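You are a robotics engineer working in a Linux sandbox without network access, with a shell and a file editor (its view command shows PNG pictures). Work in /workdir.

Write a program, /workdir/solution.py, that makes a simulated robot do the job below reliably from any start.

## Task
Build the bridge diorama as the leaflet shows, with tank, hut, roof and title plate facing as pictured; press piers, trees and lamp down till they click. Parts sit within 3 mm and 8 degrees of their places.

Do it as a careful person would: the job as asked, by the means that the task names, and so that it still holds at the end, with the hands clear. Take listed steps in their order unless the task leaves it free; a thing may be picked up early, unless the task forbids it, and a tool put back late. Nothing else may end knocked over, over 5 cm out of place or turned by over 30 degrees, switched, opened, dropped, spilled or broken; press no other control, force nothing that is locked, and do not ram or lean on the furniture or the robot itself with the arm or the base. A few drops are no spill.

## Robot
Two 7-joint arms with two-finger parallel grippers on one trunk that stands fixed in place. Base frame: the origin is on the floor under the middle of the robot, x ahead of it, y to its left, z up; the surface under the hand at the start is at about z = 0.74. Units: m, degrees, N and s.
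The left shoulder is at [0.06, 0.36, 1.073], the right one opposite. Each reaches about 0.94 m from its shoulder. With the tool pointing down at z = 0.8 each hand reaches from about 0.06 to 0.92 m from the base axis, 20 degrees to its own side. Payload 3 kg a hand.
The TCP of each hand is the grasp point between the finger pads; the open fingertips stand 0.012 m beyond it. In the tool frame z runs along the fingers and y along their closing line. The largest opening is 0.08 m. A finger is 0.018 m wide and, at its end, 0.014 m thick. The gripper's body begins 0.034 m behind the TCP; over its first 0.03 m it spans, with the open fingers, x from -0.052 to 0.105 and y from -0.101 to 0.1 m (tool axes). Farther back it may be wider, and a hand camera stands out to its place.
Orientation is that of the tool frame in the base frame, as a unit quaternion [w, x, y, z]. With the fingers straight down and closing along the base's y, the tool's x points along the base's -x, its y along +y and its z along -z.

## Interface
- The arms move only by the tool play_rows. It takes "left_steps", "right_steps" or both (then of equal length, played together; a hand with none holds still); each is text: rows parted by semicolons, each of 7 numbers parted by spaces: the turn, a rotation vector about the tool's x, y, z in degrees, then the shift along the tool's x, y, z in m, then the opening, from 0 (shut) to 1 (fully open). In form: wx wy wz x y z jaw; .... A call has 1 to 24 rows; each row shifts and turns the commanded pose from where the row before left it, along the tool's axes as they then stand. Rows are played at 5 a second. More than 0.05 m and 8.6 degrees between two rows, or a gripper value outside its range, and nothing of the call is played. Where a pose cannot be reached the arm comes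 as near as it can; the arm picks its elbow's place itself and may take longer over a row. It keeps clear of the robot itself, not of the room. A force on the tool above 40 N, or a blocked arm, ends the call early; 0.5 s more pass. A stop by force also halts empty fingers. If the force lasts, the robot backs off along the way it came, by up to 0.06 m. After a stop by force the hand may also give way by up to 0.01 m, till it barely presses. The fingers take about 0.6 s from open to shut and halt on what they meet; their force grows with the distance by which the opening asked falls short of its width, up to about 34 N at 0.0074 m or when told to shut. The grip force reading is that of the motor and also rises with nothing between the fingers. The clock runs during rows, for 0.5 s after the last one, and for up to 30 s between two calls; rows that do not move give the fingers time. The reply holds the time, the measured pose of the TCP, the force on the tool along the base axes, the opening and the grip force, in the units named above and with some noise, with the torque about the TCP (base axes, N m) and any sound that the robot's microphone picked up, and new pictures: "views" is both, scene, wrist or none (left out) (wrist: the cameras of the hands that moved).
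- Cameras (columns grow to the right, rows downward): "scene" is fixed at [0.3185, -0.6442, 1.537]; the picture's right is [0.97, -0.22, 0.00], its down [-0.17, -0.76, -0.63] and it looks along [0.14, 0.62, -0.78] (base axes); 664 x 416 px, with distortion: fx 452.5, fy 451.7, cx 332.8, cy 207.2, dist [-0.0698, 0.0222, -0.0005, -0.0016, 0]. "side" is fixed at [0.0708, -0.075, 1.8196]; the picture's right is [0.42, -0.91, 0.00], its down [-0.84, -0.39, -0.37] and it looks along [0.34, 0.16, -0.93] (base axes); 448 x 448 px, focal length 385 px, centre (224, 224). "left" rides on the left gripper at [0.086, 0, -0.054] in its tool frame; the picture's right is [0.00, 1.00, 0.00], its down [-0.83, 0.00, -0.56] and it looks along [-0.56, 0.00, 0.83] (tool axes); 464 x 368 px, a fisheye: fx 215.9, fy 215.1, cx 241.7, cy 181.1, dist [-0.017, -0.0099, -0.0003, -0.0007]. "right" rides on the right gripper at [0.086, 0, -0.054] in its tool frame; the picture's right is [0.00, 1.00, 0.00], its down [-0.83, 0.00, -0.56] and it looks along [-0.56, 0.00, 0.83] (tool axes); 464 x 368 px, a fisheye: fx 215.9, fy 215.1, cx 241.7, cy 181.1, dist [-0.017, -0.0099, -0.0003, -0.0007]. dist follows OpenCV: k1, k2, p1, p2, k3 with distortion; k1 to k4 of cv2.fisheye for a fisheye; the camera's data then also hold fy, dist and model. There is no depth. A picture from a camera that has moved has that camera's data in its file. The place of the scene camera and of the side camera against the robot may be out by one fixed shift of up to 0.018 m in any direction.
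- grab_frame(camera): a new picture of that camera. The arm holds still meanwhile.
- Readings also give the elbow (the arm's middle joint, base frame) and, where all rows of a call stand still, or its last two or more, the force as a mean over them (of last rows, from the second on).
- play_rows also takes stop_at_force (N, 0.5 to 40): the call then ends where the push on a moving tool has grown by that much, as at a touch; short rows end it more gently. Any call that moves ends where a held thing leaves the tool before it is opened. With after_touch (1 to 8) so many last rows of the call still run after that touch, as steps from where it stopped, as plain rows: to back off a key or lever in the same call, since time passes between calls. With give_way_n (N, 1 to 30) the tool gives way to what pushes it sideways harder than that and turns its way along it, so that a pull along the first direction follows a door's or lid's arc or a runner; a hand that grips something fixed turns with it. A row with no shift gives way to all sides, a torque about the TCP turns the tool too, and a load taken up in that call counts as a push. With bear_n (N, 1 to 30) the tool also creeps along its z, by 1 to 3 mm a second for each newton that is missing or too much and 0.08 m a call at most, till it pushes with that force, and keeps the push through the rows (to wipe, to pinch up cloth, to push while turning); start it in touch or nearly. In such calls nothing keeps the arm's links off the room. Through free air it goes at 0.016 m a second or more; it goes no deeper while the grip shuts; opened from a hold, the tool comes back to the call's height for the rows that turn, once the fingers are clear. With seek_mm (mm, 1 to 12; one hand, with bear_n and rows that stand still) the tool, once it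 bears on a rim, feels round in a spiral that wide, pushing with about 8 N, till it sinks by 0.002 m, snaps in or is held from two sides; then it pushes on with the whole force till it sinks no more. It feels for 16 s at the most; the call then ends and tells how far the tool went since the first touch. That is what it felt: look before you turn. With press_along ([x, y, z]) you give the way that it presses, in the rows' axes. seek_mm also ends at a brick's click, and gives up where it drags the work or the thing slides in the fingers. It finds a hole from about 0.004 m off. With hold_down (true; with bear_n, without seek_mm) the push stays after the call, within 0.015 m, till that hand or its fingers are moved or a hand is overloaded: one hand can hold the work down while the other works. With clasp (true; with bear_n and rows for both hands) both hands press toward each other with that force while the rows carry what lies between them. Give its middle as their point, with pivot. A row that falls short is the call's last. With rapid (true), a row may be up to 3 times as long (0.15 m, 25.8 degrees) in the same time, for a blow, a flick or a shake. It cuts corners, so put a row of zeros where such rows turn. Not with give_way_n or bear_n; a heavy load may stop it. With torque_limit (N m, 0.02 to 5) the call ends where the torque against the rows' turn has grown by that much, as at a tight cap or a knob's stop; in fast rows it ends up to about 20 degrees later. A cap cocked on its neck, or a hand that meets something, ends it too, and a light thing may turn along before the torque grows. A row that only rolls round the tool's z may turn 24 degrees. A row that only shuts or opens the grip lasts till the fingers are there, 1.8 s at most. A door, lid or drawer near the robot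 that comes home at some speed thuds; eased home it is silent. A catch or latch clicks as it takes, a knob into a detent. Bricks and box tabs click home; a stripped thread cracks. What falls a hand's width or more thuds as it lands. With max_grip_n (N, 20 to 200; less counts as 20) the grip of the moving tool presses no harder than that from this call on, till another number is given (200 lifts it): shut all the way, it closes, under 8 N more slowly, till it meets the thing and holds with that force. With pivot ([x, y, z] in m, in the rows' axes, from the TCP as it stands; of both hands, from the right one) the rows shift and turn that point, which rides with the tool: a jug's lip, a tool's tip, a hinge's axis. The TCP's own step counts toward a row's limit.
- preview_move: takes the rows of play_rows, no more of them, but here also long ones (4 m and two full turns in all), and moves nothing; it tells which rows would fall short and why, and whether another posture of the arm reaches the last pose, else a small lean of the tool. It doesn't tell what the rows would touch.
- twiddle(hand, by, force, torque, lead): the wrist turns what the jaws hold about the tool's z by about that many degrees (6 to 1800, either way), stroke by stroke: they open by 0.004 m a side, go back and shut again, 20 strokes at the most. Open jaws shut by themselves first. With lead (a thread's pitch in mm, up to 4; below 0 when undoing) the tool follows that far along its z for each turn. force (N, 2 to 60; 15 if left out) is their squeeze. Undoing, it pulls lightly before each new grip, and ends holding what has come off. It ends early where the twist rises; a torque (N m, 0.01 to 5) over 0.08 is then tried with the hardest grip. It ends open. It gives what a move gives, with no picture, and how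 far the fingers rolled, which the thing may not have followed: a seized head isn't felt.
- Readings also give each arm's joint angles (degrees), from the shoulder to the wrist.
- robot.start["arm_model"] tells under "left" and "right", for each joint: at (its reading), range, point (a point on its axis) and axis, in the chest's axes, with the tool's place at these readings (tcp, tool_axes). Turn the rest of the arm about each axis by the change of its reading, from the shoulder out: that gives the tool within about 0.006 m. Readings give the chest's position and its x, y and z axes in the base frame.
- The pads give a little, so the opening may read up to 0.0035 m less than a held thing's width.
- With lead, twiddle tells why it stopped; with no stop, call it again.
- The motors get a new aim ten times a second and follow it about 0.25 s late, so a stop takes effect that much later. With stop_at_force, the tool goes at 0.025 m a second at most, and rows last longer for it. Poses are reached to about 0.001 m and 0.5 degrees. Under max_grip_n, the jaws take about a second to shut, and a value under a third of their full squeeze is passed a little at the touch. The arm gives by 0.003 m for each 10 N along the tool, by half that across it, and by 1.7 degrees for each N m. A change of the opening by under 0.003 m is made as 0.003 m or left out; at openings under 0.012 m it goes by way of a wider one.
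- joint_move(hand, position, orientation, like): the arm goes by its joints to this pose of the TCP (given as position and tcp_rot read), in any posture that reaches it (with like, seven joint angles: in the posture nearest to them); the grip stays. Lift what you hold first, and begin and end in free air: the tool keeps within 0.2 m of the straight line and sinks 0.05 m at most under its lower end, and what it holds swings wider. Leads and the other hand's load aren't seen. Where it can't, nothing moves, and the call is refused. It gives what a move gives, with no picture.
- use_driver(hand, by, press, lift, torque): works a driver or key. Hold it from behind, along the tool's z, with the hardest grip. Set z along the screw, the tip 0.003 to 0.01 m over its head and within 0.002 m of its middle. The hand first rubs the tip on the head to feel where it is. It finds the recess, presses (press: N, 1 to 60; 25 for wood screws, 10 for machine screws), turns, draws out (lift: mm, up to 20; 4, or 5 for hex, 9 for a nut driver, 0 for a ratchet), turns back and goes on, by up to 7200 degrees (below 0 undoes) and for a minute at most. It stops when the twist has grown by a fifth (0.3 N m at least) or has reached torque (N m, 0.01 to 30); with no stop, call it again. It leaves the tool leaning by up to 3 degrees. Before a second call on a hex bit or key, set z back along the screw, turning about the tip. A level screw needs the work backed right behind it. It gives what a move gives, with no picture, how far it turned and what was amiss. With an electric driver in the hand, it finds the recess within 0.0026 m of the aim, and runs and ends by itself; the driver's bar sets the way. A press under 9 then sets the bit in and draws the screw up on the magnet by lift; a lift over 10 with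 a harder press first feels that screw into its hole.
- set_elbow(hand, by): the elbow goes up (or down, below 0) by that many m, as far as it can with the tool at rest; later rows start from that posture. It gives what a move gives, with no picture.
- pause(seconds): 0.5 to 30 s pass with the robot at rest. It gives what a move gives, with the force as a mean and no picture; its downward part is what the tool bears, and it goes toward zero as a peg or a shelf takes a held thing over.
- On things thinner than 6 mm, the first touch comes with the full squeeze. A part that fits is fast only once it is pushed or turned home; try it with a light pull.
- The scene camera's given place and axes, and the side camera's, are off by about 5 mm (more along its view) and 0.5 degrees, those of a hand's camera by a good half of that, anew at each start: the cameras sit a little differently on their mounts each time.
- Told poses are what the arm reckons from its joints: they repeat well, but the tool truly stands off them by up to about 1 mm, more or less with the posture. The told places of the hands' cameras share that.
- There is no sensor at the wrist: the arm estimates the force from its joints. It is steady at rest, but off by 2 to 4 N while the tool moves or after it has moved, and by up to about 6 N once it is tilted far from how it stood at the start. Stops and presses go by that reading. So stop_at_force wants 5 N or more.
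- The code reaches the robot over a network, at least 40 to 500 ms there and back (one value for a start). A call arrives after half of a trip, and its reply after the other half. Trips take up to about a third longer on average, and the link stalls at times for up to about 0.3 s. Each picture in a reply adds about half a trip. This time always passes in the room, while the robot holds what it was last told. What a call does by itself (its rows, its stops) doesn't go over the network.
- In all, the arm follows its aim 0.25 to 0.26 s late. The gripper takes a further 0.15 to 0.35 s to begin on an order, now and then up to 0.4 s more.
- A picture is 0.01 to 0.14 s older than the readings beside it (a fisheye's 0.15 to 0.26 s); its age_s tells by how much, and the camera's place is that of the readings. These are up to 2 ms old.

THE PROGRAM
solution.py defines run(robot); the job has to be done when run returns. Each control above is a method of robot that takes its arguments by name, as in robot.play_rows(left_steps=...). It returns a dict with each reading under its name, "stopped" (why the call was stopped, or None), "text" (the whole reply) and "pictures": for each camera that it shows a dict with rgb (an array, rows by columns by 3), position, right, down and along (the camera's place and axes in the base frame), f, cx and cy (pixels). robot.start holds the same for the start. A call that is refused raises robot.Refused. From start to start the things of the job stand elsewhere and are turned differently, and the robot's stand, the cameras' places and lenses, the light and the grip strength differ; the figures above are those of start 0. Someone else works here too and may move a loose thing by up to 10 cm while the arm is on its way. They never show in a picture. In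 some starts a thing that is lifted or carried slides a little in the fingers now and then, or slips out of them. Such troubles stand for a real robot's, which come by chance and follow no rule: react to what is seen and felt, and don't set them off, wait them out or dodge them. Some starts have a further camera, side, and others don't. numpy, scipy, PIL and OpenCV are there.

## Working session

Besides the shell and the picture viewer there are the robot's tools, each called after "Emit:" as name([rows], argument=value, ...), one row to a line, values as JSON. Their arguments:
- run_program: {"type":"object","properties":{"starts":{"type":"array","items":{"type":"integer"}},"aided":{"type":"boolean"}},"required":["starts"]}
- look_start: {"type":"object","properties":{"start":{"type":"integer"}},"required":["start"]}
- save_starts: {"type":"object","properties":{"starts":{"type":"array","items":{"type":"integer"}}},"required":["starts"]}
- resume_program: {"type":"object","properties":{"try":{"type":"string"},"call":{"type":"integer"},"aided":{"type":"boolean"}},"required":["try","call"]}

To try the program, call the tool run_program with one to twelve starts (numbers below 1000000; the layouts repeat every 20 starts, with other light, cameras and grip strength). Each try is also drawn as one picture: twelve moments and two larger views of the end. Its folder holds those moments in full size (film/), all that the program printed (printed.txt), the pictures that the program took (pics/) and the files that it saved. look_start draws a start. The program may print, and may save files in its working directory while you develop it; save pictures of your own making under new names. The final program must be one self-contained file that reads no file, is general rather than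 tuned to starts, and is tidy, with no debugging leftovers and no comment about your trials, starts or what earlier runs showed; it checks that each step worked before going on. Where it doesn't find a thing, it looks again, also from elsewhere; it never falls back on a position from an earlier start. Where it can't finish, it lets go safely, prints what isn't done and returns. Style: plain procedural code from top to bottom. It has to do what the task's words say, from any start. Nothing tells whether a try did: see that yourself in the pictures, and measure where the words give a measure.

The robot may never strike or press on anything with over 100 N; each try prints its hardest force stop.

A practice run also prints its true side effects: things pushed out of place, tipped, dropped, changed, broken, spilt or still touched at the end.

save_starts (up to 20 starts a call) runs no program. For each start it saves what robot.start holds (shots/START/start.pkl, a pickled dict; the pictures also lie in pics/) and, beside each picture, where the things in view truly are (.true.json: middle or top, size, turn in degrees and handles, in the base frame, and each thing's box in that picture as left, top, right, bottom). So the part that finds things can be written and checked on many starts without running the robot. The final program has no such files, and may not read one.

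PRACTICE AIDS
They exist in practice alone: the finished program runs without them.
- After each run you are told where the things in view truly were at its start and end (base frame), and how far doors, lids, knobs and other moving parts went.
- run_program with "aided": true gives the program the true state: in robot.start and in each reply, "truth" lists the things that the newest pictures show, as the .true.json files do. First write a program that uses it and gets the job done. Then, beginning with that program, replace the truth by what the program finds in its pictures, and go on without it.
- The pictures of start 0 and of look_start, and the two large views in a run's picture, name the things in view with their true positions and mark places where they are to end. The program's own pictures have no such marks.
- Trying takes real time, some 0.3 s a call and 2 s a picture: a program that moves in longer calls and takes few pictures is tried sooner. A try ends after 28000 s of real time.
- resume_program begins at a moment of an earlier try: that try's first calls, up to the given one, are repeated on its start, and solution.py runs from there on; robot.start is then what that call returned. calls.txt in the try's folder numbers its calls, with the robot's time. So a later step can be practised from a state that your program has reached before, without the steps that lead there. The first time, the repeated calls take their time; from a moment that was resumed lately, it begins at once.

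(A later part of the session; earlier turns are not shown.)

Emit:
run_program(starts=[20,25,28,30,32,33,36,39], aided=true)

```text
start 20: the program ran to its end; ended at 4166 s after 2707 calls; force stops 1, the hardest at 40 N; side effects: dio tree1 on the floor; picture: runs/018_start20/film.png
truly, at the start (base frame, m): diorama base middle [0.466, 0.149, 0.765], turned -93.0 degrees; bridge truss middle [0.638, 0.405, 0.757], turned -76.0 degrees; bridge truss middle [0.524, 0.446, 0.757], turned -92.0 degrees; bridge deck middle [0.441, 0.447, 0.745], turned -94.0 degrees; guard hut middle [0.282, 0.052, 0.757], turned -152.0 degrees; hut roof middle [0.645, -0.266, 0.751], turned -112.0 degrees; title plate middle [0.355, -0.346, 0.749], turned -151.0 degrees; forest green model middle [0.354, -0.264, 0.757], turned 169.0 degrees; bridge pier middle [0.346, 0.399, 0.75], turned -168.0 degrees; model tree middle [0.596, -0.17, 0.753], turned 140.0 degrees; bridge pier middle [0.31, 0.524, 0.75], turned 150.0 degrees; model tree middle [0.406, -0.165, 0.753], turned -90.0 degrees; model street lamp middle [0.342, -0.098, 0.748], turned 74.0 degrees; diorama leaflet middle [0.762, 0.089, 0.873], turned -90.0 degrees; yellow flock jar middle [0.836, 0.47, 0.776], turned -74.0 degrees; brown flock jar middle [0.848, 0.545, 0.776], turned -88.0 degrees
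truly, at the end (base frame, m): diorama base middle [0.466, 0.149, 0.765], turned -93.0 degrees; bridge truss middle [0.502, 0.147, 0.791], turned -93.0 degrees; bridge truss middle [0.43, 0.151, 0.791], turned -93.0 degrees; bridge deck middle [0.466, 0.149, 0.78], turned 87.0 degrees; guard hut middle [0.518, 0.027, 0.799], turned -93.0 degrees; hut roof middle [0.518, 0.027, 0.82], turned 87.0 degrees; title plate middle [0.394, 0.153, 0.763], turned -93.0 degrees; forest green model middle [0.508, -0.231, 0.757], turned 90.0 degrees; bridge pier middle [0.468, 0.189, 0.767], turned 87.0 degrees; model tree middle [0.581, -0.19, 0.754], turned -129.0 degrees; bridge pier middle [0.464, 0.109, 0.767], turned 87.0 degrees; model tree middle [0.13, -0.262, 0.014], turned 27.0 degrees; model street lamp middle [0.415, 0.05, 0.816], turned 164.0 degrees
truly, parts that move: green gift box lid flap turns from 90 (shut) to 0 (open) degrees: 0 at the start, 0 to 0 on the way, 0 at the end; green gift box lid turns from 90 (shut) to 0 (open) degrees: 0 at the start, 0 to 0 on the way, 0 at the end; green gift box left lid wing turns from 90 (shut) to 0 (open) degrees: 0 at the start, 0 to 0 on the way, 0 at the end; green gift box right lid wing turns from 90 (shut) to 0 (open) degrees: 0 at the start, 0 to 0 on the way, 0 at the end
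Setback: the pier was let fall.
Setback: the pier was let fall.
Setback: the deck was let fall.
Setback: the tank was let fall.
Setback: the tank does not go into its place.
Setback: the tank does not go into its place.
Setback: the tank does not go into its place.
Setback: the tank does not go into its place.
Setback: the tank does not go into its place.
Setback: the tank does not go into its place.
Setback: the tank does not go into its place.
Setback: the tank does not go into its place.
Setback: the tank does not go into its place.
Setback: the truss was let fall.
Setback: the truss was let fall.
Setback: the plate was let fall.
Setback: the hut was let fall.
Setback: the roof was let fall.
Setback: the lamp was let fall.
Setback: no hand can bring the tree to its place.
Setback: a tree is not to be seen.
Setback: a tree is not to be seen.
Setback: a tree is not to be seen.
Setback: a tree is not to be seen.
Setback: a tree is not to be seen.
Setback: a tree is not to be seen.
Setback: a tree is not to be seen.
Setback: a tree is not to be seen.
Setback: a tree is not to be seen.
Setback: no hand can bring the tree to its place.
Setback: no hand can bring the tree to its place.
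Setback: no hand can bring the tree to its place.
Setback: no hand can bring the tree to its place.
Setback: no hand can bring the tree to its place.
Setback: no hand can bring the tree to its place.
Setback: no hand can bring the tree to its place.
Setback: no hand can bring the tree to its place.
Setback: no hand can bring the tree to its place.
Setback: no hand can bring the tree to its place.
The diorama is built.

start 25: the program ran to its end; ended at 779 s after 367 calls; force stops 0; side effects: none; picture: runs/018_start25/film.png
truly, at the start (base frame, m): diorama base middle [0.609, 0.101, 0.765], turned -90.0 degrees; bridge truss middle [0.68, 0.36, 0.757], turned -110.0 degrees; bridge truss middle [0.732, 0.421, 0.757], turned -89.0 degrees; bridge deck middle [0.551, 0.422, 0.745], turned -102.0 degrees; guard hut middle [0.914, -0.135, 0.757], turned 94.0 degrees; hut roof middle [0.664, -0.117, 0.751], turned 110.0 degrees; title plate middle [0.457, -0.072, 0.749], turned 120.0 degrees; forest green model middle [0.501, -0.226, 0.757], turned -167.0 degrees; bridge pier middle [0.541, 0.303, 0.75], turned -92.0 degrees; model tree middle [0.49, -0.362, 0.753], turned 48.0 degrees; bridge pier middle [0.447, 0.443, 0.75], turned 129.0 degrees; model tree middle [0.675, -0.208, 0.753], turned -31.0 degrees; model street lamp middle [0.789, -0.189, 0.748], turned 127.0 degrees; diorama leaflet middle [0.912, 0.144, 0.873], turned -106.0 degrees
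truly, at the end (base frame, m): diorama base middle [0.609, 0.101, 0.765], turned -90.0 degrees; bridge truss middle [0.699, 0.354, 0.743], turned -102.0 degrees; bridge truss middle [0.734, 0.421, 0.757], turned -88.0 degrees; bridge deck middle [0.596, 0.302, 0.75], turned -172.0 degrees; guard hut middle [0.914, -0.135, 0.757], turned 94.0 degrees; hut roof middle [0.664, -0.117, 0.751], turned 110.0 degrees; title plate middle [0.457, -0.072, 0.749], turned 120.0 degrees; forest green model middle [0.501, -0.226, 0.757], turned -167.0 degrees; bridge pier middle [0.609, 0.141, 0.767], turned 90.0 degrees; model tree middle [0.49, -0.362, 0.753], turned 48.0 degrees; bridge pier middle [0.609, 0.061, 0.767], turned 90.0 degrees; model tree middle [0.675, -0.208, 0.753], turned -31.0 degrees; model street lamp middle [0.789, -0.189, 0.748], turned 127.0 degrees
truly, parts that move: green gift box lid flap turns from 90 (shut) to 0 (open) degrees: 0 at the start, 0 to 0 on the way, 0 at the end
Setback: the pier was let fall.
Setback: the pier was let fall.
Setback: the pier is not where it was.
Setback: the deck was let fall.
Setback: no hand can bring the deck to its place.
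Setback: no hand can bring the deck to its place.
Setback: no hand can bring the deck to its place.
Setback: no hand can bring the deck to its place.
Setback: no hand can bring the deck to its place.
Setback: no hand can bring the deck to its place.
Setback: no hand can bring the deck to its place.
Setback: no hand can bring the deck to its place.
Setback: no hand can bring the deck to its place.
Not done: deck, tank, truss, truss, plate, hut, roof, lamp, tree, tree

start 28: the program ran to its end; ended at 2070 s after 1127 calls; force stops 0; side effects: none; picture: runs/018_start28/film.png
truly, at the start (base frame, m): diorama base middle [0.529, 0.013, 0.765], turned -107.0 degrees; bridge truss middle [0.6, 0.402, 0.757], turned -82.0 degrees; bridge truss middle [0.721, 0.369, 0.757], turned -62.0 degrees; bridge deck middle [0.491, 0.441, 0.745], turned 87.0 degrees; guard hut middle [0.358, -0.071, 0.757], turned 161.0 degrees; hut roof middle [0.373, -0.215, 0.751], turned 101.0 degrees; title plate middle [0.556, -0.279, 0.749], turned 120.0 degrees; forest green model middle [0.493, -0.461, 0.757], turned 127.0 degrees; bridge pier middle [0.361, 0.29, 0.75], turned -167.0 degrees; model tree middle [0.67, -0.383, 0.753], turned 67.0 degrees; bridge pier middle [0.379, 0.403, 0.75], turned -54.0 degrees; model tree middle [0.464, -0.287, 0.753], turned -121.0 degrees; model street lamp middle [0.636, -0.2, 0.748], turned -8.0 degrees; diorama leaflet middle [0.805, 0.037, 0.873], turned -85.0 degrees; yellow flock jar middle [0.886, 0.37, 0.776], turned -74.0 degrees; blue retail carton middle [0.906, -0.353, 0.815], turned -92.0 degrees
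truly, at the end (base frame, m): diorama base middle [0.529, 0.013, 0.765], turned -107.0 degrees; bridge truss middle [0.495, 0.023, 0.791], turned 73.0 degrees; bridge truss middle [0.564, 0.002, 0.791], turned -107.0 degrees; bridge deck middle [0.529, 0.013, 0.78], turned 73.0 degrees; guard hut middle [0.548, -0.119, 0.799], turned -107.0 degrees; hut roof middle [0.548, -0.118, 0.82], turned -107.0 degrees; title plate middle [0.461, 0.034, 0.763], turned -108.0 degrees; forest green model middle [0.526, 0.007, 0.798], turned -107.0 degrees; bridge pier middle [0.541, 0.051, 0.767], turned -107.0 degrees; model tree middle [0.621, 0.112, 0.822], turned -111.0 degrees; bridge pier middle [0.517, -0.026, 0.767], turned 73.0 degrees; model tree middle [0.508, 0.132, 0.822], turned 147.0 degrees; model street lamp middle [0.455, -0.071, 0.816], turned -50.0 degrees
truly, parts that move: green gift box lid flap turns from 90 (shut) to 0 (open) degrees: 0 at the start, 0 to 0 on the way, 0 at the end; green gift box lid turns from 90 (shut) to 0 (open) degrees: 0 at the start, 0 to 0 on the way, 0 at the end; green gift box right lid wing turns from 90 (shut) to 0 (open) degrees: 0 at the start, 0 to 0 on the way, 0 at the end
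Setback: the pier was let fall.
Setback: the pier is not where it was.
Setback: the pier was let fall.
Setback: the deck was let fall.
Setback: the tank was let fall.
Setback: the truss was let fall.
Setback: the truss was let fall.
Setback: the truss has slipped out of the fingers.
Setback: the plate was let fall.
Setback: the hut was let fall.
Setback: the hut has slipped out of the fingers.
Setback: the roof was let fall.
Setback: the lamp was let fall.
Setback: the tree was let fall.
Setback: the tree was let fall.
The diorama is built.

start 30: the program ran to its end; ended at 5002 s after 3453 calls; force stops 0; side effects: none; picture: runs/018_start30/film.png
truly, at the start (base frame, m): diorama base middle [0.411, 0.05, 0.765], turned -90.0 degrees; bridge truss middle [0.498, 0.319, 0.757], turned -81.0 degrees; bridge truss middle [0.557, 0.403, 0.757], turned -107.0 degrees; bridge deck middle [0.379, 0.314, 0.745], turned -176.0 degrees; guard hut middle [0.242, 0.054, 0.757], turned 50.0 degrees; hut roof middle [0.366, -0.198, 0.751], turned -80.0 degrees; title plate middle [0.261, -0.02, 0.749], turned 169.0 degrees; forest green model middle [0.32, -0.381, 0.757], turned -75.0 degrees; bridge pier middle [0.245, 0.196, 0.75], turned -153.0 degrees; model tree middle [0.481, -0.157, 0.753], turned -58.0 degrees; bridge pier middle [0.272, 0.412, 0.75], turned -178.0 degrees; model tree middle [0.605, -0.229, 0.753], turned 2.0 degrees; model street lamp middle [0.455, -0.37, 0.748], turned -10.0 degrees; diorama leaflet middle [0.72, 0.056, 0.873], turned -86.0 degrees; blue retail carton middle [0.806, -0.353, 0.815], turned -92.0 degrees; yellow flock jar middle [0.786, 0.37, 0.776], turned -74.0 degrees
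truly, at the end (base frame, m): diorama base middle [0.405, 0.055, 0.765], turned -90.0 degrees; bridge truss middle [0.467, 0.15, 0.785], turned -91.0 degrees; bridge truss middle [0.369, 0.055, 0.791], turned -90.0 degrees; bridge deck middle [0.405, 0.055, 0.78], turned 90.0 degrees; guard hut middle [0.462, -0.065, 0.799], turned -90.0 degrees; hut roof middle [0.461, -0.065, 0.82], turned -90.0 degrees; title plate middle [0.333, 0.055, 0.763], turned -90.0 degrees; forest green model middle [0.339, 0.37, 0.757], turned 0.0 degrees; bridge pier middle [0.405, 0.095, 0.767], turned -90.0 degrees; model tree middle [0.349, 0.163, 0.822], turned -129.0 degrees; bridge pier middle [0.405, 0.015, 0.767], turned 90.0 degrees; model tree middle [0.43, -0.231, 0.779], turned 135.0 degrees; model street lamp middle [0.359, -0.047, 0.816], turned 46.0 degrees
truly, parts that move: green gift box lid flap turns from 90 (shut) to 0 (open) degrees: 0 at the start, 0 to 0 on the way, 0 at the end
Setback: the pier has slipped out of the fingers.
Setback: the pier was let fall.
Setback: the deck was let fall.
Setback: the tank was let fall.
Setback: the tank does not go into its place.
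Setback: the tank does not go into its place.
Setback: the tank does not go into its place.
Setback: the tank does not go into its place.
Setback: the tank does not go into its place.
Setback: the tank does not go into its place.
Setback: the tank does not go into its place.
Setback: the tank does not go into its place.
Setback: the tank does not go into its place.
Setback: the truss was let fall.
Setback: no hand can bring the truss to its place.
Setback: no hand can bring the truss to its place.
Setback: no hand can bring the truss to its place.
Setback: no hand can bring the truss to its place.
Setback: no hand can bring the truss to its place.
Setback: no hand can bring the truss to its place.
Setback: no hand can bring the truss to its place.
Setback: no hand can bring the truss to its place.
Setback: no hand can bring the truss to its place.
Setback: the truss was let fall.
Setback: the plate was let fall.
Setback: the plate has slipped out of the fingers.
Setback: the hut was let fall.
Setback: the hut does not go into its place.
Setback: the roof was let fall.
Setback: the lamp was let fall.
Setback: the tree was let fall.
Setback: the tree was let fall.
Setback: the tree does not go into its place.
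Setback: the tree does not go into its place.
Setback: the tree does not go into its place.
Setback: the tree does not go into its place.
Setback: the tree does not go into its place.
Setback: the tree does not go into its place.
Setback: the tree does not go into its place.
Setback: the tree does not go into its place.
The diorama is built.

start 32: the program ran to its end; ended at 2111 s after 1114 calls; force stops 0; side effects: none; picture: runs/018_start32/film.png
truly, at the start (base frame, m): diorama base middle [0.502, 0.133, 0.765], turned 91.0 degrees; bridge truss middle [0.686, 0.384, 0.757], turned -105.0 degrees; bridge truss middle [0.586, 0.468, 0.757], turned -80.0 degrees; bridge deck middle [0.428, 0.441, 0.745], turned 98.0 degrees; guard hut middle [0.582, -0.23, 0.757], turned 126.0 degrees; hut roof middle [0.4, -0.325, 0.751], turned 103.0 degrees; title plate middle [0.39, -0.246, 0.749], turned -160.0 degrees; forest green model middle [0.788, -0.304, 0.757], turned -116.0 degrees; bridge pier middle [0.351, 0.162, 0.75], turned 16.0 degrees; model tree middle [0.656, -0.374, 0.753], turned -58.0 degrees; bridge pier middle [0.346, 0.276, 0.75], turned -25.0 degrees; model tree middle [0.537, -0.113, 0.753], turned -44.0 degrees; model street lamp middle [0.581, -0.354, 0.748], turned 119.0 degrees; diorama leaflet middle [0.798, 0.034, 0.873], turned -104.0 degrees; green gift box lid flap middle [0.486, -0.653, 0.741], turned to 0.0 degrees (shut 90.0, open 0.0); yellow flock jar middle [0.886, 0.42, 0.776], turned -74.0 degrees
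truly, at the end (base frame, m): diorama base middle [0.502, 0.133, 0.765], turned 91.0 degrees; bridge truss middle [0.466, 0.133, 0.791], turned -88.0 degrees; bridge truss middle [0.538, 0.135, 0.791], turned -89.0 degrees; bridge deck middle [0.502, 0.134, 0.78], turned 92.0 degrees; guard hut middle [0.153, 0.122, 0.064], turned -31.0 degrees; hut roof middle [0.4, -0.325, 0.751], turned 103.0 degrees; title plate middle [0.574, 0.135, 0.763], turned 92.0 degrees; forest green model middle [0.502, 0.142, 0.798], turned 91.0 degrees; bridge pier middle [0.503, 0.093, 0.767], turned 91.0 degrees; model tree middle [0.656, -0.374, 0.753], turned -58.0 degrees; bridge pier middle [0.501, 0.173, 0.767], turned 91.0 degrees; model tree middle [0.537, -0.113, 0.753], turned -44.0 degrees; model street lamp middle [0.581, -0.354, 0.748], turned 119.0 degrees
truly, parts that move: green gift box lid flap turns from 90 (shut) to 0 (open) degrees: 0 at the start, 0 to 0 on the way, 0 at the end; green gift box right lid wing turns from 90 (shut) to 0 (open) degrees: 0 at the start, 0 to 0 on the way, 0 at the end; green gift box right back ear turns from 90 (shut) to 0 (open) degrees: 0 at the start, 0 to 0 on the way, 0 at the end
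Setback: the pier was let fall.
Setback: the pier was let fall.
Setback: the deck was let fall.
Setback: the tank was let fall.
Setback: the truss was let fall.
Setback: the truss was let fall.
Setback: the truss has slipped out of the fingers.
Setback: the plate was let fall.
Setback: the fingers did not close on the plate.
Setback: the fingers did not close on the plate.
Setback: the hut was let fall.
Setback: a hut is not to be seen.
Setback: the hut is not where it was.
Setback: a hut is not to be seen.
Setback: a hut is not to be seen.
Setback: a hut is not to be seen.
Setback: a hut is not to be seen.
Setback: a hut is not to be seen.
Setback: a hut is not to be seen.
Setback: a hut is not to be seen.
Not done: hut, roof, lamp, tree, tree

start 33: the program ran to its end; ended at 3394 s after 2113 calls; force stops 0; side effects: none; picture: runs/018_start33/film.png
truly, at the start (base frame, m): diorama base middle [0.448, 0.222, 0.765], turned -107.0 degrees; bridge truss middle [0.48, 0.522, 0.757], turned -93.0 degrees; bridge truss middle [0.526, 0.503, 0.757], turned -104.0 degrees; bridge deck middle [0.407, 0.523, 0.745], turned -94.0 degrees; guard hut middle [0.238, 0.186, 0.757], turned -180.0 degrees; hut roof middle [0.36, -0.072, 0.751], turned -41.0 degrees; title plate middle [0.393, -0.168, 0.749], turned 167.0 degrees; forest green model middle [0.446, -0.313, 0.757], turned 145.0 degrees; bridge pier middle [0.257, 0.348, 0.75], turned -43.0 degrees; model tree middle [0.242, -0.117, 0.753], turned -116.0 degrees; bridge pier middle [0.305, 0.465, 0.75], turned -23.0 degrees; model tree middle [0.657, -0.12, 0.753], turned -159.0 degrees; model street lamp middle [0.488, -0.048, 0.748], turned -100.0 degrees; blue retail carton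 middle [0.806, -0.203, 0.815], turned -92.0 degrees; blue retail carton middle [0.806, -0.2, 0.765], turned -88.0 degrees; diorama leaflet middle [0.72, 0.247, 0.873], turned -89.0 degrees
truly, at the end (base frame, m): diorama base middle [0.448, 0.222, 0.765], turned -107.0 degrees; bridge truss middle [0.414, 0.232, 0.791], turned 73.0 degrees; bridge truss middle [0.482, 0.212, 0.791], turned 74.0 degrees; bridge deck middle [0.448, 0.222, 0.78], turned -107.0 degrees; guard hut middle [0.469, 0.09, 0.799], turned -16.0 degrees; hut roof middle [0.469, 0.09, 0.82], turned 74.0 degrees; title plate middle [0.547, 0.025, 0.747], turned -120.0 degrees; forest green model middle [0.447, 0.216, 0.798], turned -106.0 degrees; bridge pier middle [0.459, 0.26, 0.767], turned -107.0 degrees; model tree middle [0.425, 0.341, 0.822], turned -172.0 degrees; bridge pier middle [0.436, 0.183, 0.767], turned 74.0 degrees; model tree middle [0.538, 0.322, 0.822], turned -5.0 degrees; model street lamp middle [0.375, 0.137, 0.816], turned -83.0 degrees
truly, parts that move: green gift box lid flap turns from 90 (shut) to 0 (open) degrees: 0 at the start, 0 to 0 on the way, 0 at the end; green gift box lid turns from 90 (shut) to 0 (open) degrees: 0 at the start, 0 to 0 on the way, 0 at the end; green gift box right lid wing turns from 90 (shut) to 0 (open) degrees: 0 at the start, 0 to 0 on the way, 0 at the end
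Setback: the pier was let fall.
Setback: the pier was let fall.
Setback: the pier has slipped out of the fingers.
Setback: the deck was let fall.
Setback: the tank was let fall.
Setback: the truss was let fall.
Setback: the truss was let fall.
Setback: the plate was let fall.
Setback: no hand can bring the plate to its place.
Setback: no hand can bring the plate to its place.
Setback: something is in the plate's way.
Setback: something is in the plate's way.
Setback: the plate does not go into its place.
Setback: the plate does not go into its place.
Setback: the plate does not go into its place.
Setback: the plate does not go into its place.
Setback: the plate does not go into its place.
Setback: the hut was let fall.
Setback: the roof was let fall.
Setback: the lamp was let fall.
Setback: the tree was let fall.
Setback: the tree was let fall.
The diorama is built.

start 36: the program ran to its end; ended at 4234 s after 1900 calls; force stops 0; side effects: none; picture: runs/018_start36/film.png
truly, at the start (base frame, m): diorama base middle [0.411, 0.1, 0.765], turned -90.0 degrees; bridge truss middle [0.583, 0.314, 0.757], turned -84.0 degrees; bridge truss middle [0.508, 0.445, 0.757], turned -110.0 degrees; bridge deck middle [0.384, 0.406, 0.745], turned 100.0 degrees; guard hut middle [0.573, -0.407, 0.757], turned -47.0 degrees; hut roof middle [0.504, -0.261, 0.751], turned -114.0 degrees; title plate middle [0.235, -0.261, 0.749], turned 114.0 degrees; forest green model middle [0.252, 0.05, 0.757], turned 81.0 degrees; bridge pier middle [0.258, 0.267, 0.75], turned 64.0 degrees; model tree middle [0.552, 0.051, 0.753], turned -128.0 degrees; bridge pier middle [0.277, 0.397, 0.75], turned -130.0 degrees; model tree middle [0.395, -0.312,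 0.753], turned 146.0 degrees; model street lamp middle [0.47, -0.191, 0.748], turned -31.0 degrees; blue retail carton middle [0.806, -0.303, 0.815], turned -92.0 degrees; diorama leaflet middle [0.724, 0.098, 0.873], turned -90.0 degrees; blue retail carton middle [0.806, -0.3, 0.765], turned -88.0 degrees
truly, at the end (base frame, m): diorama base middle [0.41, 0.1, 0.765], turned -90.0 degrees; bridge truss middle [0.498, 0.137, 0.769], turned 133.0 degrees; bridge truss middle [0.375, 0.099, 0.791], turned 90.0 degrees; bridge deck middle [0.411, 0.1, 0.78], turned 90.0 degrees; guard hut middle [0.467, -0.021, 0.799], turned -90.0 degrees; hut roof middle [0.468, -0.021, 0.82], turned -90.0 degrees; title plate middle [0.339, 0.1, 0.763], turned -90.0 degrees; forest green model middle [0.411, 0.093, 0.798], turned -90.0 degrees; bridge pier middle [0.41, 0.14, 0.767], turned 90.0 degrees; model tree middle [0.355, 0.208, 0.822], turned 15.0 degrees; bridge pier middle [0.41, 0.06, 0.767], turned -90.0 degrees; model tree middle [0.46, 0.09, 0.768], turned -153.0 degrees; model street lamp middle [0.38, -0.004, 0.79], turned 124.0 degrees
truly, parts that move: green gift box lid flap turns from 90 (shut) to 0 (open) degrees: 0 at the start, 0 to 0 on the way, 0 at the end
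Setback: the pier has slipped out of the fingers.
Setback: the pier was let fall.
Setback: the pier was let fall.
Setback: the deck was let fall.
Setback: the tank was let fall.
Setback: the truss was let fall.
Setback: no hand can bring the truss to its place.
Setback: no hand can bring the truss to its place.
Setback: no hand can bring the truss to its place.
Setback: no hand can bring the truss to its place.
Setback: no hand can bring the truss to its place.
Setback: no hand can bring the truss to its place.
Setback: no hand can bring the truss to its place.
Setback: no hand can bring the truss to its place.
Setback: no hand can bring the truss to its place.
Setback: the truss was let fall.
Setback: the plate was let fall.
Setback: the hut was let fall.
Setback: the roof was let fall.
Setback: the lamp was let fall.
Setback: a lamp is not to be seen.
Setback: a lamp is not to be seen.
Setback: a lamp is not to be seen.
Setback: a lamp is not to be seen.
Setback: a lamp is not to be seen.
Setback: a lamp is not to be seen.
Setback: a lamp is not to be seen.
Setback: a lamp is not to be seen.
Setback: a lamp is not to be seen.
Setback: the tree was let fall.
Setback: the tree was let fall.
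Setback: no hand can bring the tree to its place.
Setback: no hand can bring the tree to its place.
Setback: no hand can bring the tree to its place.
Setback: no hand can bring the tree to its place.
Setback: no hand can bring the tree to its place.
Setback: no hand can bring the tree to its place.
Setback: no hand can bring the tree to its place.
Setback: no hand can bring the tree to its place.
Setback: no hand can bring the tree to its place.
The diorama is built.

start 39: the program ran to its end; ended at 4804 s after 2728 calls; force stops 0; side effects: dio tree1 on the floor; picture: runs/018_start39/film.png
truly, at the start (base frame, m): diorama base middle [0.645, 0.088, 0.765], turned -91.0 degrees; bridge truss middle [0.69, 0.395, 0.757], turned -94.0 degrees; bridge truss middle [0.743, 0.412, 0.757], turned -100.0 degrees; bridge deck middle [0.556, 0.341, 0.745], turned 165.0 degrees; guard hut middle [0.505, 0.048, 0.757], turned 22.0 degrees; hut roof middle [0.863, -0.35, 0.751], turned 178.0 degrees; title plate middle [0.447, 0.129, 0.749], turned 53.0 degrees; forest green model middle [0.507, -0.368, 0.757], turned -146.0 degrees; bridge pier middle [0.553, 0.511, 0.75], turned -145.0 degrees; model tree middle [0.447, -0.086, 0.753], turned -116.0 degrees; bridge pier middle [0.462, 0.224, 0.75], turned -136.0 degrees; model tree middle [0.683, -0.151, 0.753], turned -132.0 degrees; model street lamp middle [0.649, -0.393, 0.748], turned 29.0 degrees; diorama leaflet middle [0.89, 0.051, 0.873], turned -98.0 degrees
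truly, at the end (base frame, m): diorama base middle [0.645, 0.087, 0.765], turned -91.0 degrees; bridge truss middle [0.694, 0.088, 0.774], turned 89.0 degrees; bridge truss middle [0.609, 0.087, 0.791], turned -90.0 degrees; bridge deck middle [0.645, 0.087, 0.78], turned -91.0 degrees; guard hut middle [0.701, -0.034, 0.799], turned -91.0 degrees; hut roof middle [0.701, -0.034, 0.82], turned -91.0 degrees; title plate middle [0.573, 0.088, 0.763], turned -91.0 degrees; forest green model middle [0.514, -0.233, 0.757], turned 156.0 degrees; bridge pier middle [0.644, 0.047, 0.767], turned -91.0 degrees; model tree middle [0.59, 0.196, 0.822], turned -40.0 degrees; bridge pier middle [0.645, 0.127, 0.767], turned -91.0 degrees; model tree middle [0.541, 0.436, 0.014], turned -43.0 degrees; model street lamp middle [0.598, -0.014, 0.816], turned 117.0 degrees
truly, parts that move: green gift box lid flap turns from 90 (shut) to 0 (open) degrees: 0 at the start, 0 to 0 on the way, 0 at the end; green gift box left lid wing turns from 90 (shut) to 0 (open) degrees: 0 at the start, 0 to 0 on the way, 0 at the end; green gift box lid turns from 90 (shut) to 0 (open) degrees: 0 at the start, 0 to 0 on the way, 0 at the end; green gift box right lid wing turns from 90 (shut) to 0 (open) degrees: 0 at the start, 0 to 0 on the way, 0 at the end
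Setback: the pier was let fall.
Setback: the pier was let fall.
Setback: the deck was let fall.
Setback: the tank was let fall.
Setback: the tank does not go into its place.
Setback: the tank does not go into its place.
Setback: the tank does not go into its place.
Setback: the tank does not go into its place.
Setback: the tank does not go into its place.
Setback: the tank does not go into its place.
Setback: the tank does not go into its place.
Setback: the tank does not go into its place.
Setback: the tank does not go into its place.
Setback: the truss was let fall.
Setback: the truss was let fall.
Setback: the plate was let fall.
Setback: no hand can bring the plate to its place.
Setback: the hut was let fall.
Setback: the roof was let fall.
Setback: the lamp was let fall.
Setback: the tree was let fall.
Setback: the tree was let fall.
Setback: a tree is not to be seen.
Setback: a tree is not to be seen.
Setback: a tree is not to be seen.
Setback: a tree is not to be seen.
Setback: a tree is not to be seen.
Setback: a tree is not to be seen.
Setback: a tree is not to be seen.
Setback: a tree is not to be seen.
Setback: a tree is not to be seen.
Setback: no hand can bring the truss to its place.
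Setback: no hand can bring the truss to its place.
Setback: no hand can bring the truss to its place.
Setback: no hand can bring the truss to its place.
Setback: no hand can bring the truss to its place.
Setback: no hand can bring the truss to its place.
Setback: no hand can bring the truss to its place.
Setback: no hand can bring the truss to its place.
Setback: no hand can bring the truss to its place.
Setback: no hand can bring the truss to its place.
The diorama is built.
```

```bash
cd /workdir; cat > dev/lg.sh <<'E'
#!/bin/bash
# lg.sh run start from-regex lines
grep -v "    base\|  facing" /workdir/runs/$1_start$2/log.txt | awk -v p="$3" '$0~p{f=1} f' | sed 's/\(w[0-9]*\.[0-9]\)[0-9]*/\1/g' | cut -c1-200 | head -${4:-30}
E
chmod +x dev/lg.sh; for s in 20 30 39; do echo == $s; dev/lg.sh 018 $s "PLAN tank" 24; done
```

```text
== 20
[323 568s p57] PLAN tank cpu 0.5: insert l 0.5 w50 tilt0 at [ 354.1 -265.1] gcost 0.0 > l 0.8 w50 tilt0 at [465.2 142.5]
[328 579s p58]   spot tank True cpu 1.2 est-true [-0.2 -0.4 -0.9] yaw -0.2 tilt 0.0/0
[331 586s p58]     shut left gap 49.5
[332 587s p58]   pick True gap 49.5
[335 590s p58]    play_rows stopped: None heard: thud
[335 592s p58]     shut left gap 0.0
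[335 592s p58] DROPPED tank
Setback: the tank was let fall.
[352 614s p62]   examined tank True cpu 9 at [ 453.4 -103.6] est-true [-0.3 -0.2  0.1]  tilt 91.9/90
[352 614s p62] PLAN tank cpu 4.0: pass r 0.2 w32.7 tilt22 at [ 452.5 -139.3] gcost 0.9 > 
[356 630s p63]   spot tree False cpu 0.4 est-true [-190.2    4.8    1.1]  tilt 88.0/90
[356 630s p63]   spot tank True cpu 0.3 est-true [0.2 0.6 0.1]  tilt 91.9/90
[359 635s p63]     shut right gap 28.5
[360 637s p63]   pick True gap 28.5
[363 640s p64]   load gap 28.5 slid [-1.4  0.7 -2.8] est-true [-3.1  0.9 -0.5] yaw -0.1 tilt 32.7/31
[368 650s p64]     shut left gap 49.8
[370 653s p64]   handed over, gap 49.8
[370 653s p64] PLAN tank cpu 1.3: lay l 0.0 held gcost 0.6 > l 0.5 w50.0 tilt22 at [477.8 624.9]
[375 663s p65]   load gap 49.8 slid [ 0.5 -0.4 -0.9] est-true [-1.5 -1.2  0.3] yaw -1.1 tilt 0.2/2
[380 671s p65] PLAN tank cpu 0.4: insert l 0.1 w50 tilt0 at [477.8 624.9] gcost 0.0 > l 0.8 w50 tilt0 at [465.2 142.5]
[385 679s p66]   spot tank True cpu 1.7 est-true [-0.8  0.2 -0.9] yaw 0.5 tilt 0.0/0
[388 685s p66]     shut left gap 49.5
[389 687s p66]   pick True gap 49.5
[392 690s p67]   load gap 49.5 slid [-0.2 -0.   0.5] est-true [-0.3  0.4  0. ] yaw -0.4 tilt 0.4/0
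== 30
[251 464s p48] PLAN tank cpu 0.4: insert l 1.8 w50 tilt15 at [ 319.6 -381.5] gcost 0.3 > l 1.3 w50 tilt15 at [410.5  41.8]
[255 471s p49]   spot tank True cpu 1.6 est-true [-1.1 -0.6 -0.9] yaw 0.3 tilt 0.0/0
[258 478s p49]     shut left gap 49.5
[259 479s p49]   pick True gap 49.5
[261 481s p49]    play_rows stopped: None heard: thud
[262 484s p49]     shut left gap 0.0
[262 484s p49] DROPPED tank
Setback: the tank was let fall.
[281 510s p53]   examined tank True cpu 8 at [ 404.6 -252.8] est-true [-0.8 -1.  -0.9] yaw 0.3 tilt 0.0/0
[281 510s p53] PLAN tank cpu 0.5: insert l 0.5 w50 tilt0 at [ 357.  -292.9] gcost 0.0 > l 0.9 w50 tilt0 at [410.5  41.8]
[285 520s p54]   spot tank True cpu 0.4 est-true [-0.8 -0.8 -0.9] yaw 0.4 tilt 0.0/0
[288 526s p54]     shut left gap 49.5
[289 527s p54]   pick True gap 49.5
[292 531s p55]   load gap 49.5 slid [-0.1  0.2  0.3] est-true [-0.6  0.8  0.2] yaw 0.0 tilt 0.3/0
[295 535s p56]   load gap 49.5 slid [-0.1  0.1  0.3] est-true [-0.2  0.3  0.4] yaw 0.0 tilt 0.4/0
[297 539s p56]     TAP tank height 3.3 F [ 1.1  4.2 -0.4] TRUE off base-axes [1.7 1.  3.9] tap-axes [1.7 1.0] yaw 0.0 tilt 0
[300 541s p57]   load gap 49.5 slid [-0.  -0.1  0.1] est-true [-0.8 -0.1  0.3] yaw 0.0 tilt 0.1/0
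[302 544s p57]     TAP tank height 3.3 F [0.4 1.2 1.5] TRUE off base-axes [-0.3  0.   3.9] tap-axes [-0.3 0.0] yaw 0.0 tilt 0
[305 546s p58]   load gap 49.5 slid [-0.1 -0.3  0. ] est-true [-0.5 -0.2 -0.6] yaw -0.1 tilt 0.4/1
[307 550s p58]     TAP tank height 2.9 F [ 1.3  1.8 -0.8] TRUE off base-axes [1.7 0.  3.9] tap-axes [1.7 -0.0] yaw 0.0 tilt 0
[310 552s p59]   load gap 49.5 slid [-0.   0.1  0.2] est-true [-0.4  0.6 -0.9] yaw 0.0 tilt 0.1/0
[312 556s p59]     TAP tank height 3.3 F [0.4 2.4 0.8] TRUE off base-axes [ 1.7 -1.   3.9] tap-axes [1.7 -1.0] yaw 0.0 tilt 0
[315 558s p60]   load gap 49.5 slid [-0.  -0.3  0.1] est-true [-0.2 -0.8  0. ] yaw -0.0 tilt 0.2/0
[317 561s p60]     TAP tank height 3.1 F [1.1 3.2 2.1] TRUE off base-axes [0.7 1.  3.9] tap-axes [0.7 1.0] yaw 0.0 tilt 0
== 39
[271 535s p51] PLAN tank cpu 0.4: insert r 0.0 w50 tilt0 at [ 507.6 -367.6] gcost 0.0 > r 1.0 w50 tilt0 at [644.6  80. ]
[275 542s p52]   spot tank True cpu 1.5 est-true [ 0.2  0.5 -0.9] yaw 0.5 tilt 0.0/0
[278 549s p52]     shut right gap 49.6
[279 551s p52]   pick True gap 49.6
[282 556s p52]     shut right gap 0.0
[282 556s p52] DROPPED tank
Setback: the tank was let fall.
[299 582s p56]   examined tank True cpu 9 at [ 587.9 -260.8] est-true [-0.3 -0.5 -0.9] yaw -0.0 tilt 0.0/0
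[299 582s p56] PLAN tank cpu 0.3: insert r 0.0 w50 tilt0 at [ 556.9 -318.2] gcost 0.0 > r 1.0 w50 tilt0 at [644.6  80. ]
[303 595s p57]   spot tank True cpu 0.4 est-true [-0.2 -0.6 -0.9] yaw 0.1 tilt 0.0/0
[306 602s p57]     shut right gap 49.6
[307 603s p57]   pick True gap 49.6
[310 607s p58]   load gap 49.6 slid [-0.3 -0.2 -0.4] est-true [-0.8 -0.7 -0.1] yaw 0.2 tilt 0.1/0
[313 612s p59]   load gap 49.6 slid [-0.1 -0.1 -0.5] est-true [-0.4 -0.4 -0.8] yaw 0.1 tilt 0.1/0
[315 616s p59]     TAP tank height 3.4 F [ 0.2 -0.8  0.9] TRUE off base-axes [-0.3  1.1  3.9] tap-axes [0.3 -1.1] yaw 0.0 tilt 0
[318 619s p60]   load gap 49.6 slid [-0.1 -0.1 -0.4] est-true [ 0.   0.2 -0.1] yaw -0.4 tilt 0.1/0
[320 623s p60]     TAP tank height 3.1 F [-0.4 -0.8  1.2] TRUE off base-axes [0.7 0.1 3.9] tap-axes [-0.7 -0.1] yaw 0.0 tilt 0
[323 626s p61]   load gap 49.6 slid [-0.1 -0.1 -0.4] est-true [-0.2 -0.2 -0.9] yaw 0.0 tilt 0.7/1
[325 630s p61]     TAP tank height 3.3 F [0.  0.7 1.2] TRUE off base-axes [-1.3  0.1  3.9] tap-axes [1.3 -0.1] yaw 0.0 tilt 0
[328 632s p62]   load gap 49.6 slid [-0.1 -0.1 -0.3] est-true [-0.3 -0.4  0.1] yaw 0.0 tilt 0.4/0
[330 637s p62]     TAP tank height 3.4 F [0.1 0.3 1.3] TRUE off base-axes [-0.3  2.1  3.9] tap-axes [0.3 -2.1] yaw 1.0 tilt 0
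[333 639s p63]   load gap 49.6 slid [-0.1 -0.1 -0.4] est-true [-0.5 -0.4 -0.2] yaw -0.5 tilt 0.4/0
[335 644s p63]     TAP tank height 3.3 F [1.  0.  0.9] TRUE off base-axes [-0.3 -0.9  3.9] tap-axes [0.3 0.9] yaw 1.0 tilt 0
[338 646s p64]   load gap 49.6 slid [-0.2 -0.1 -0.3] est-true [-0.6 -0.1 -0.2] yaw -0.4 tilt 0.1/0
```

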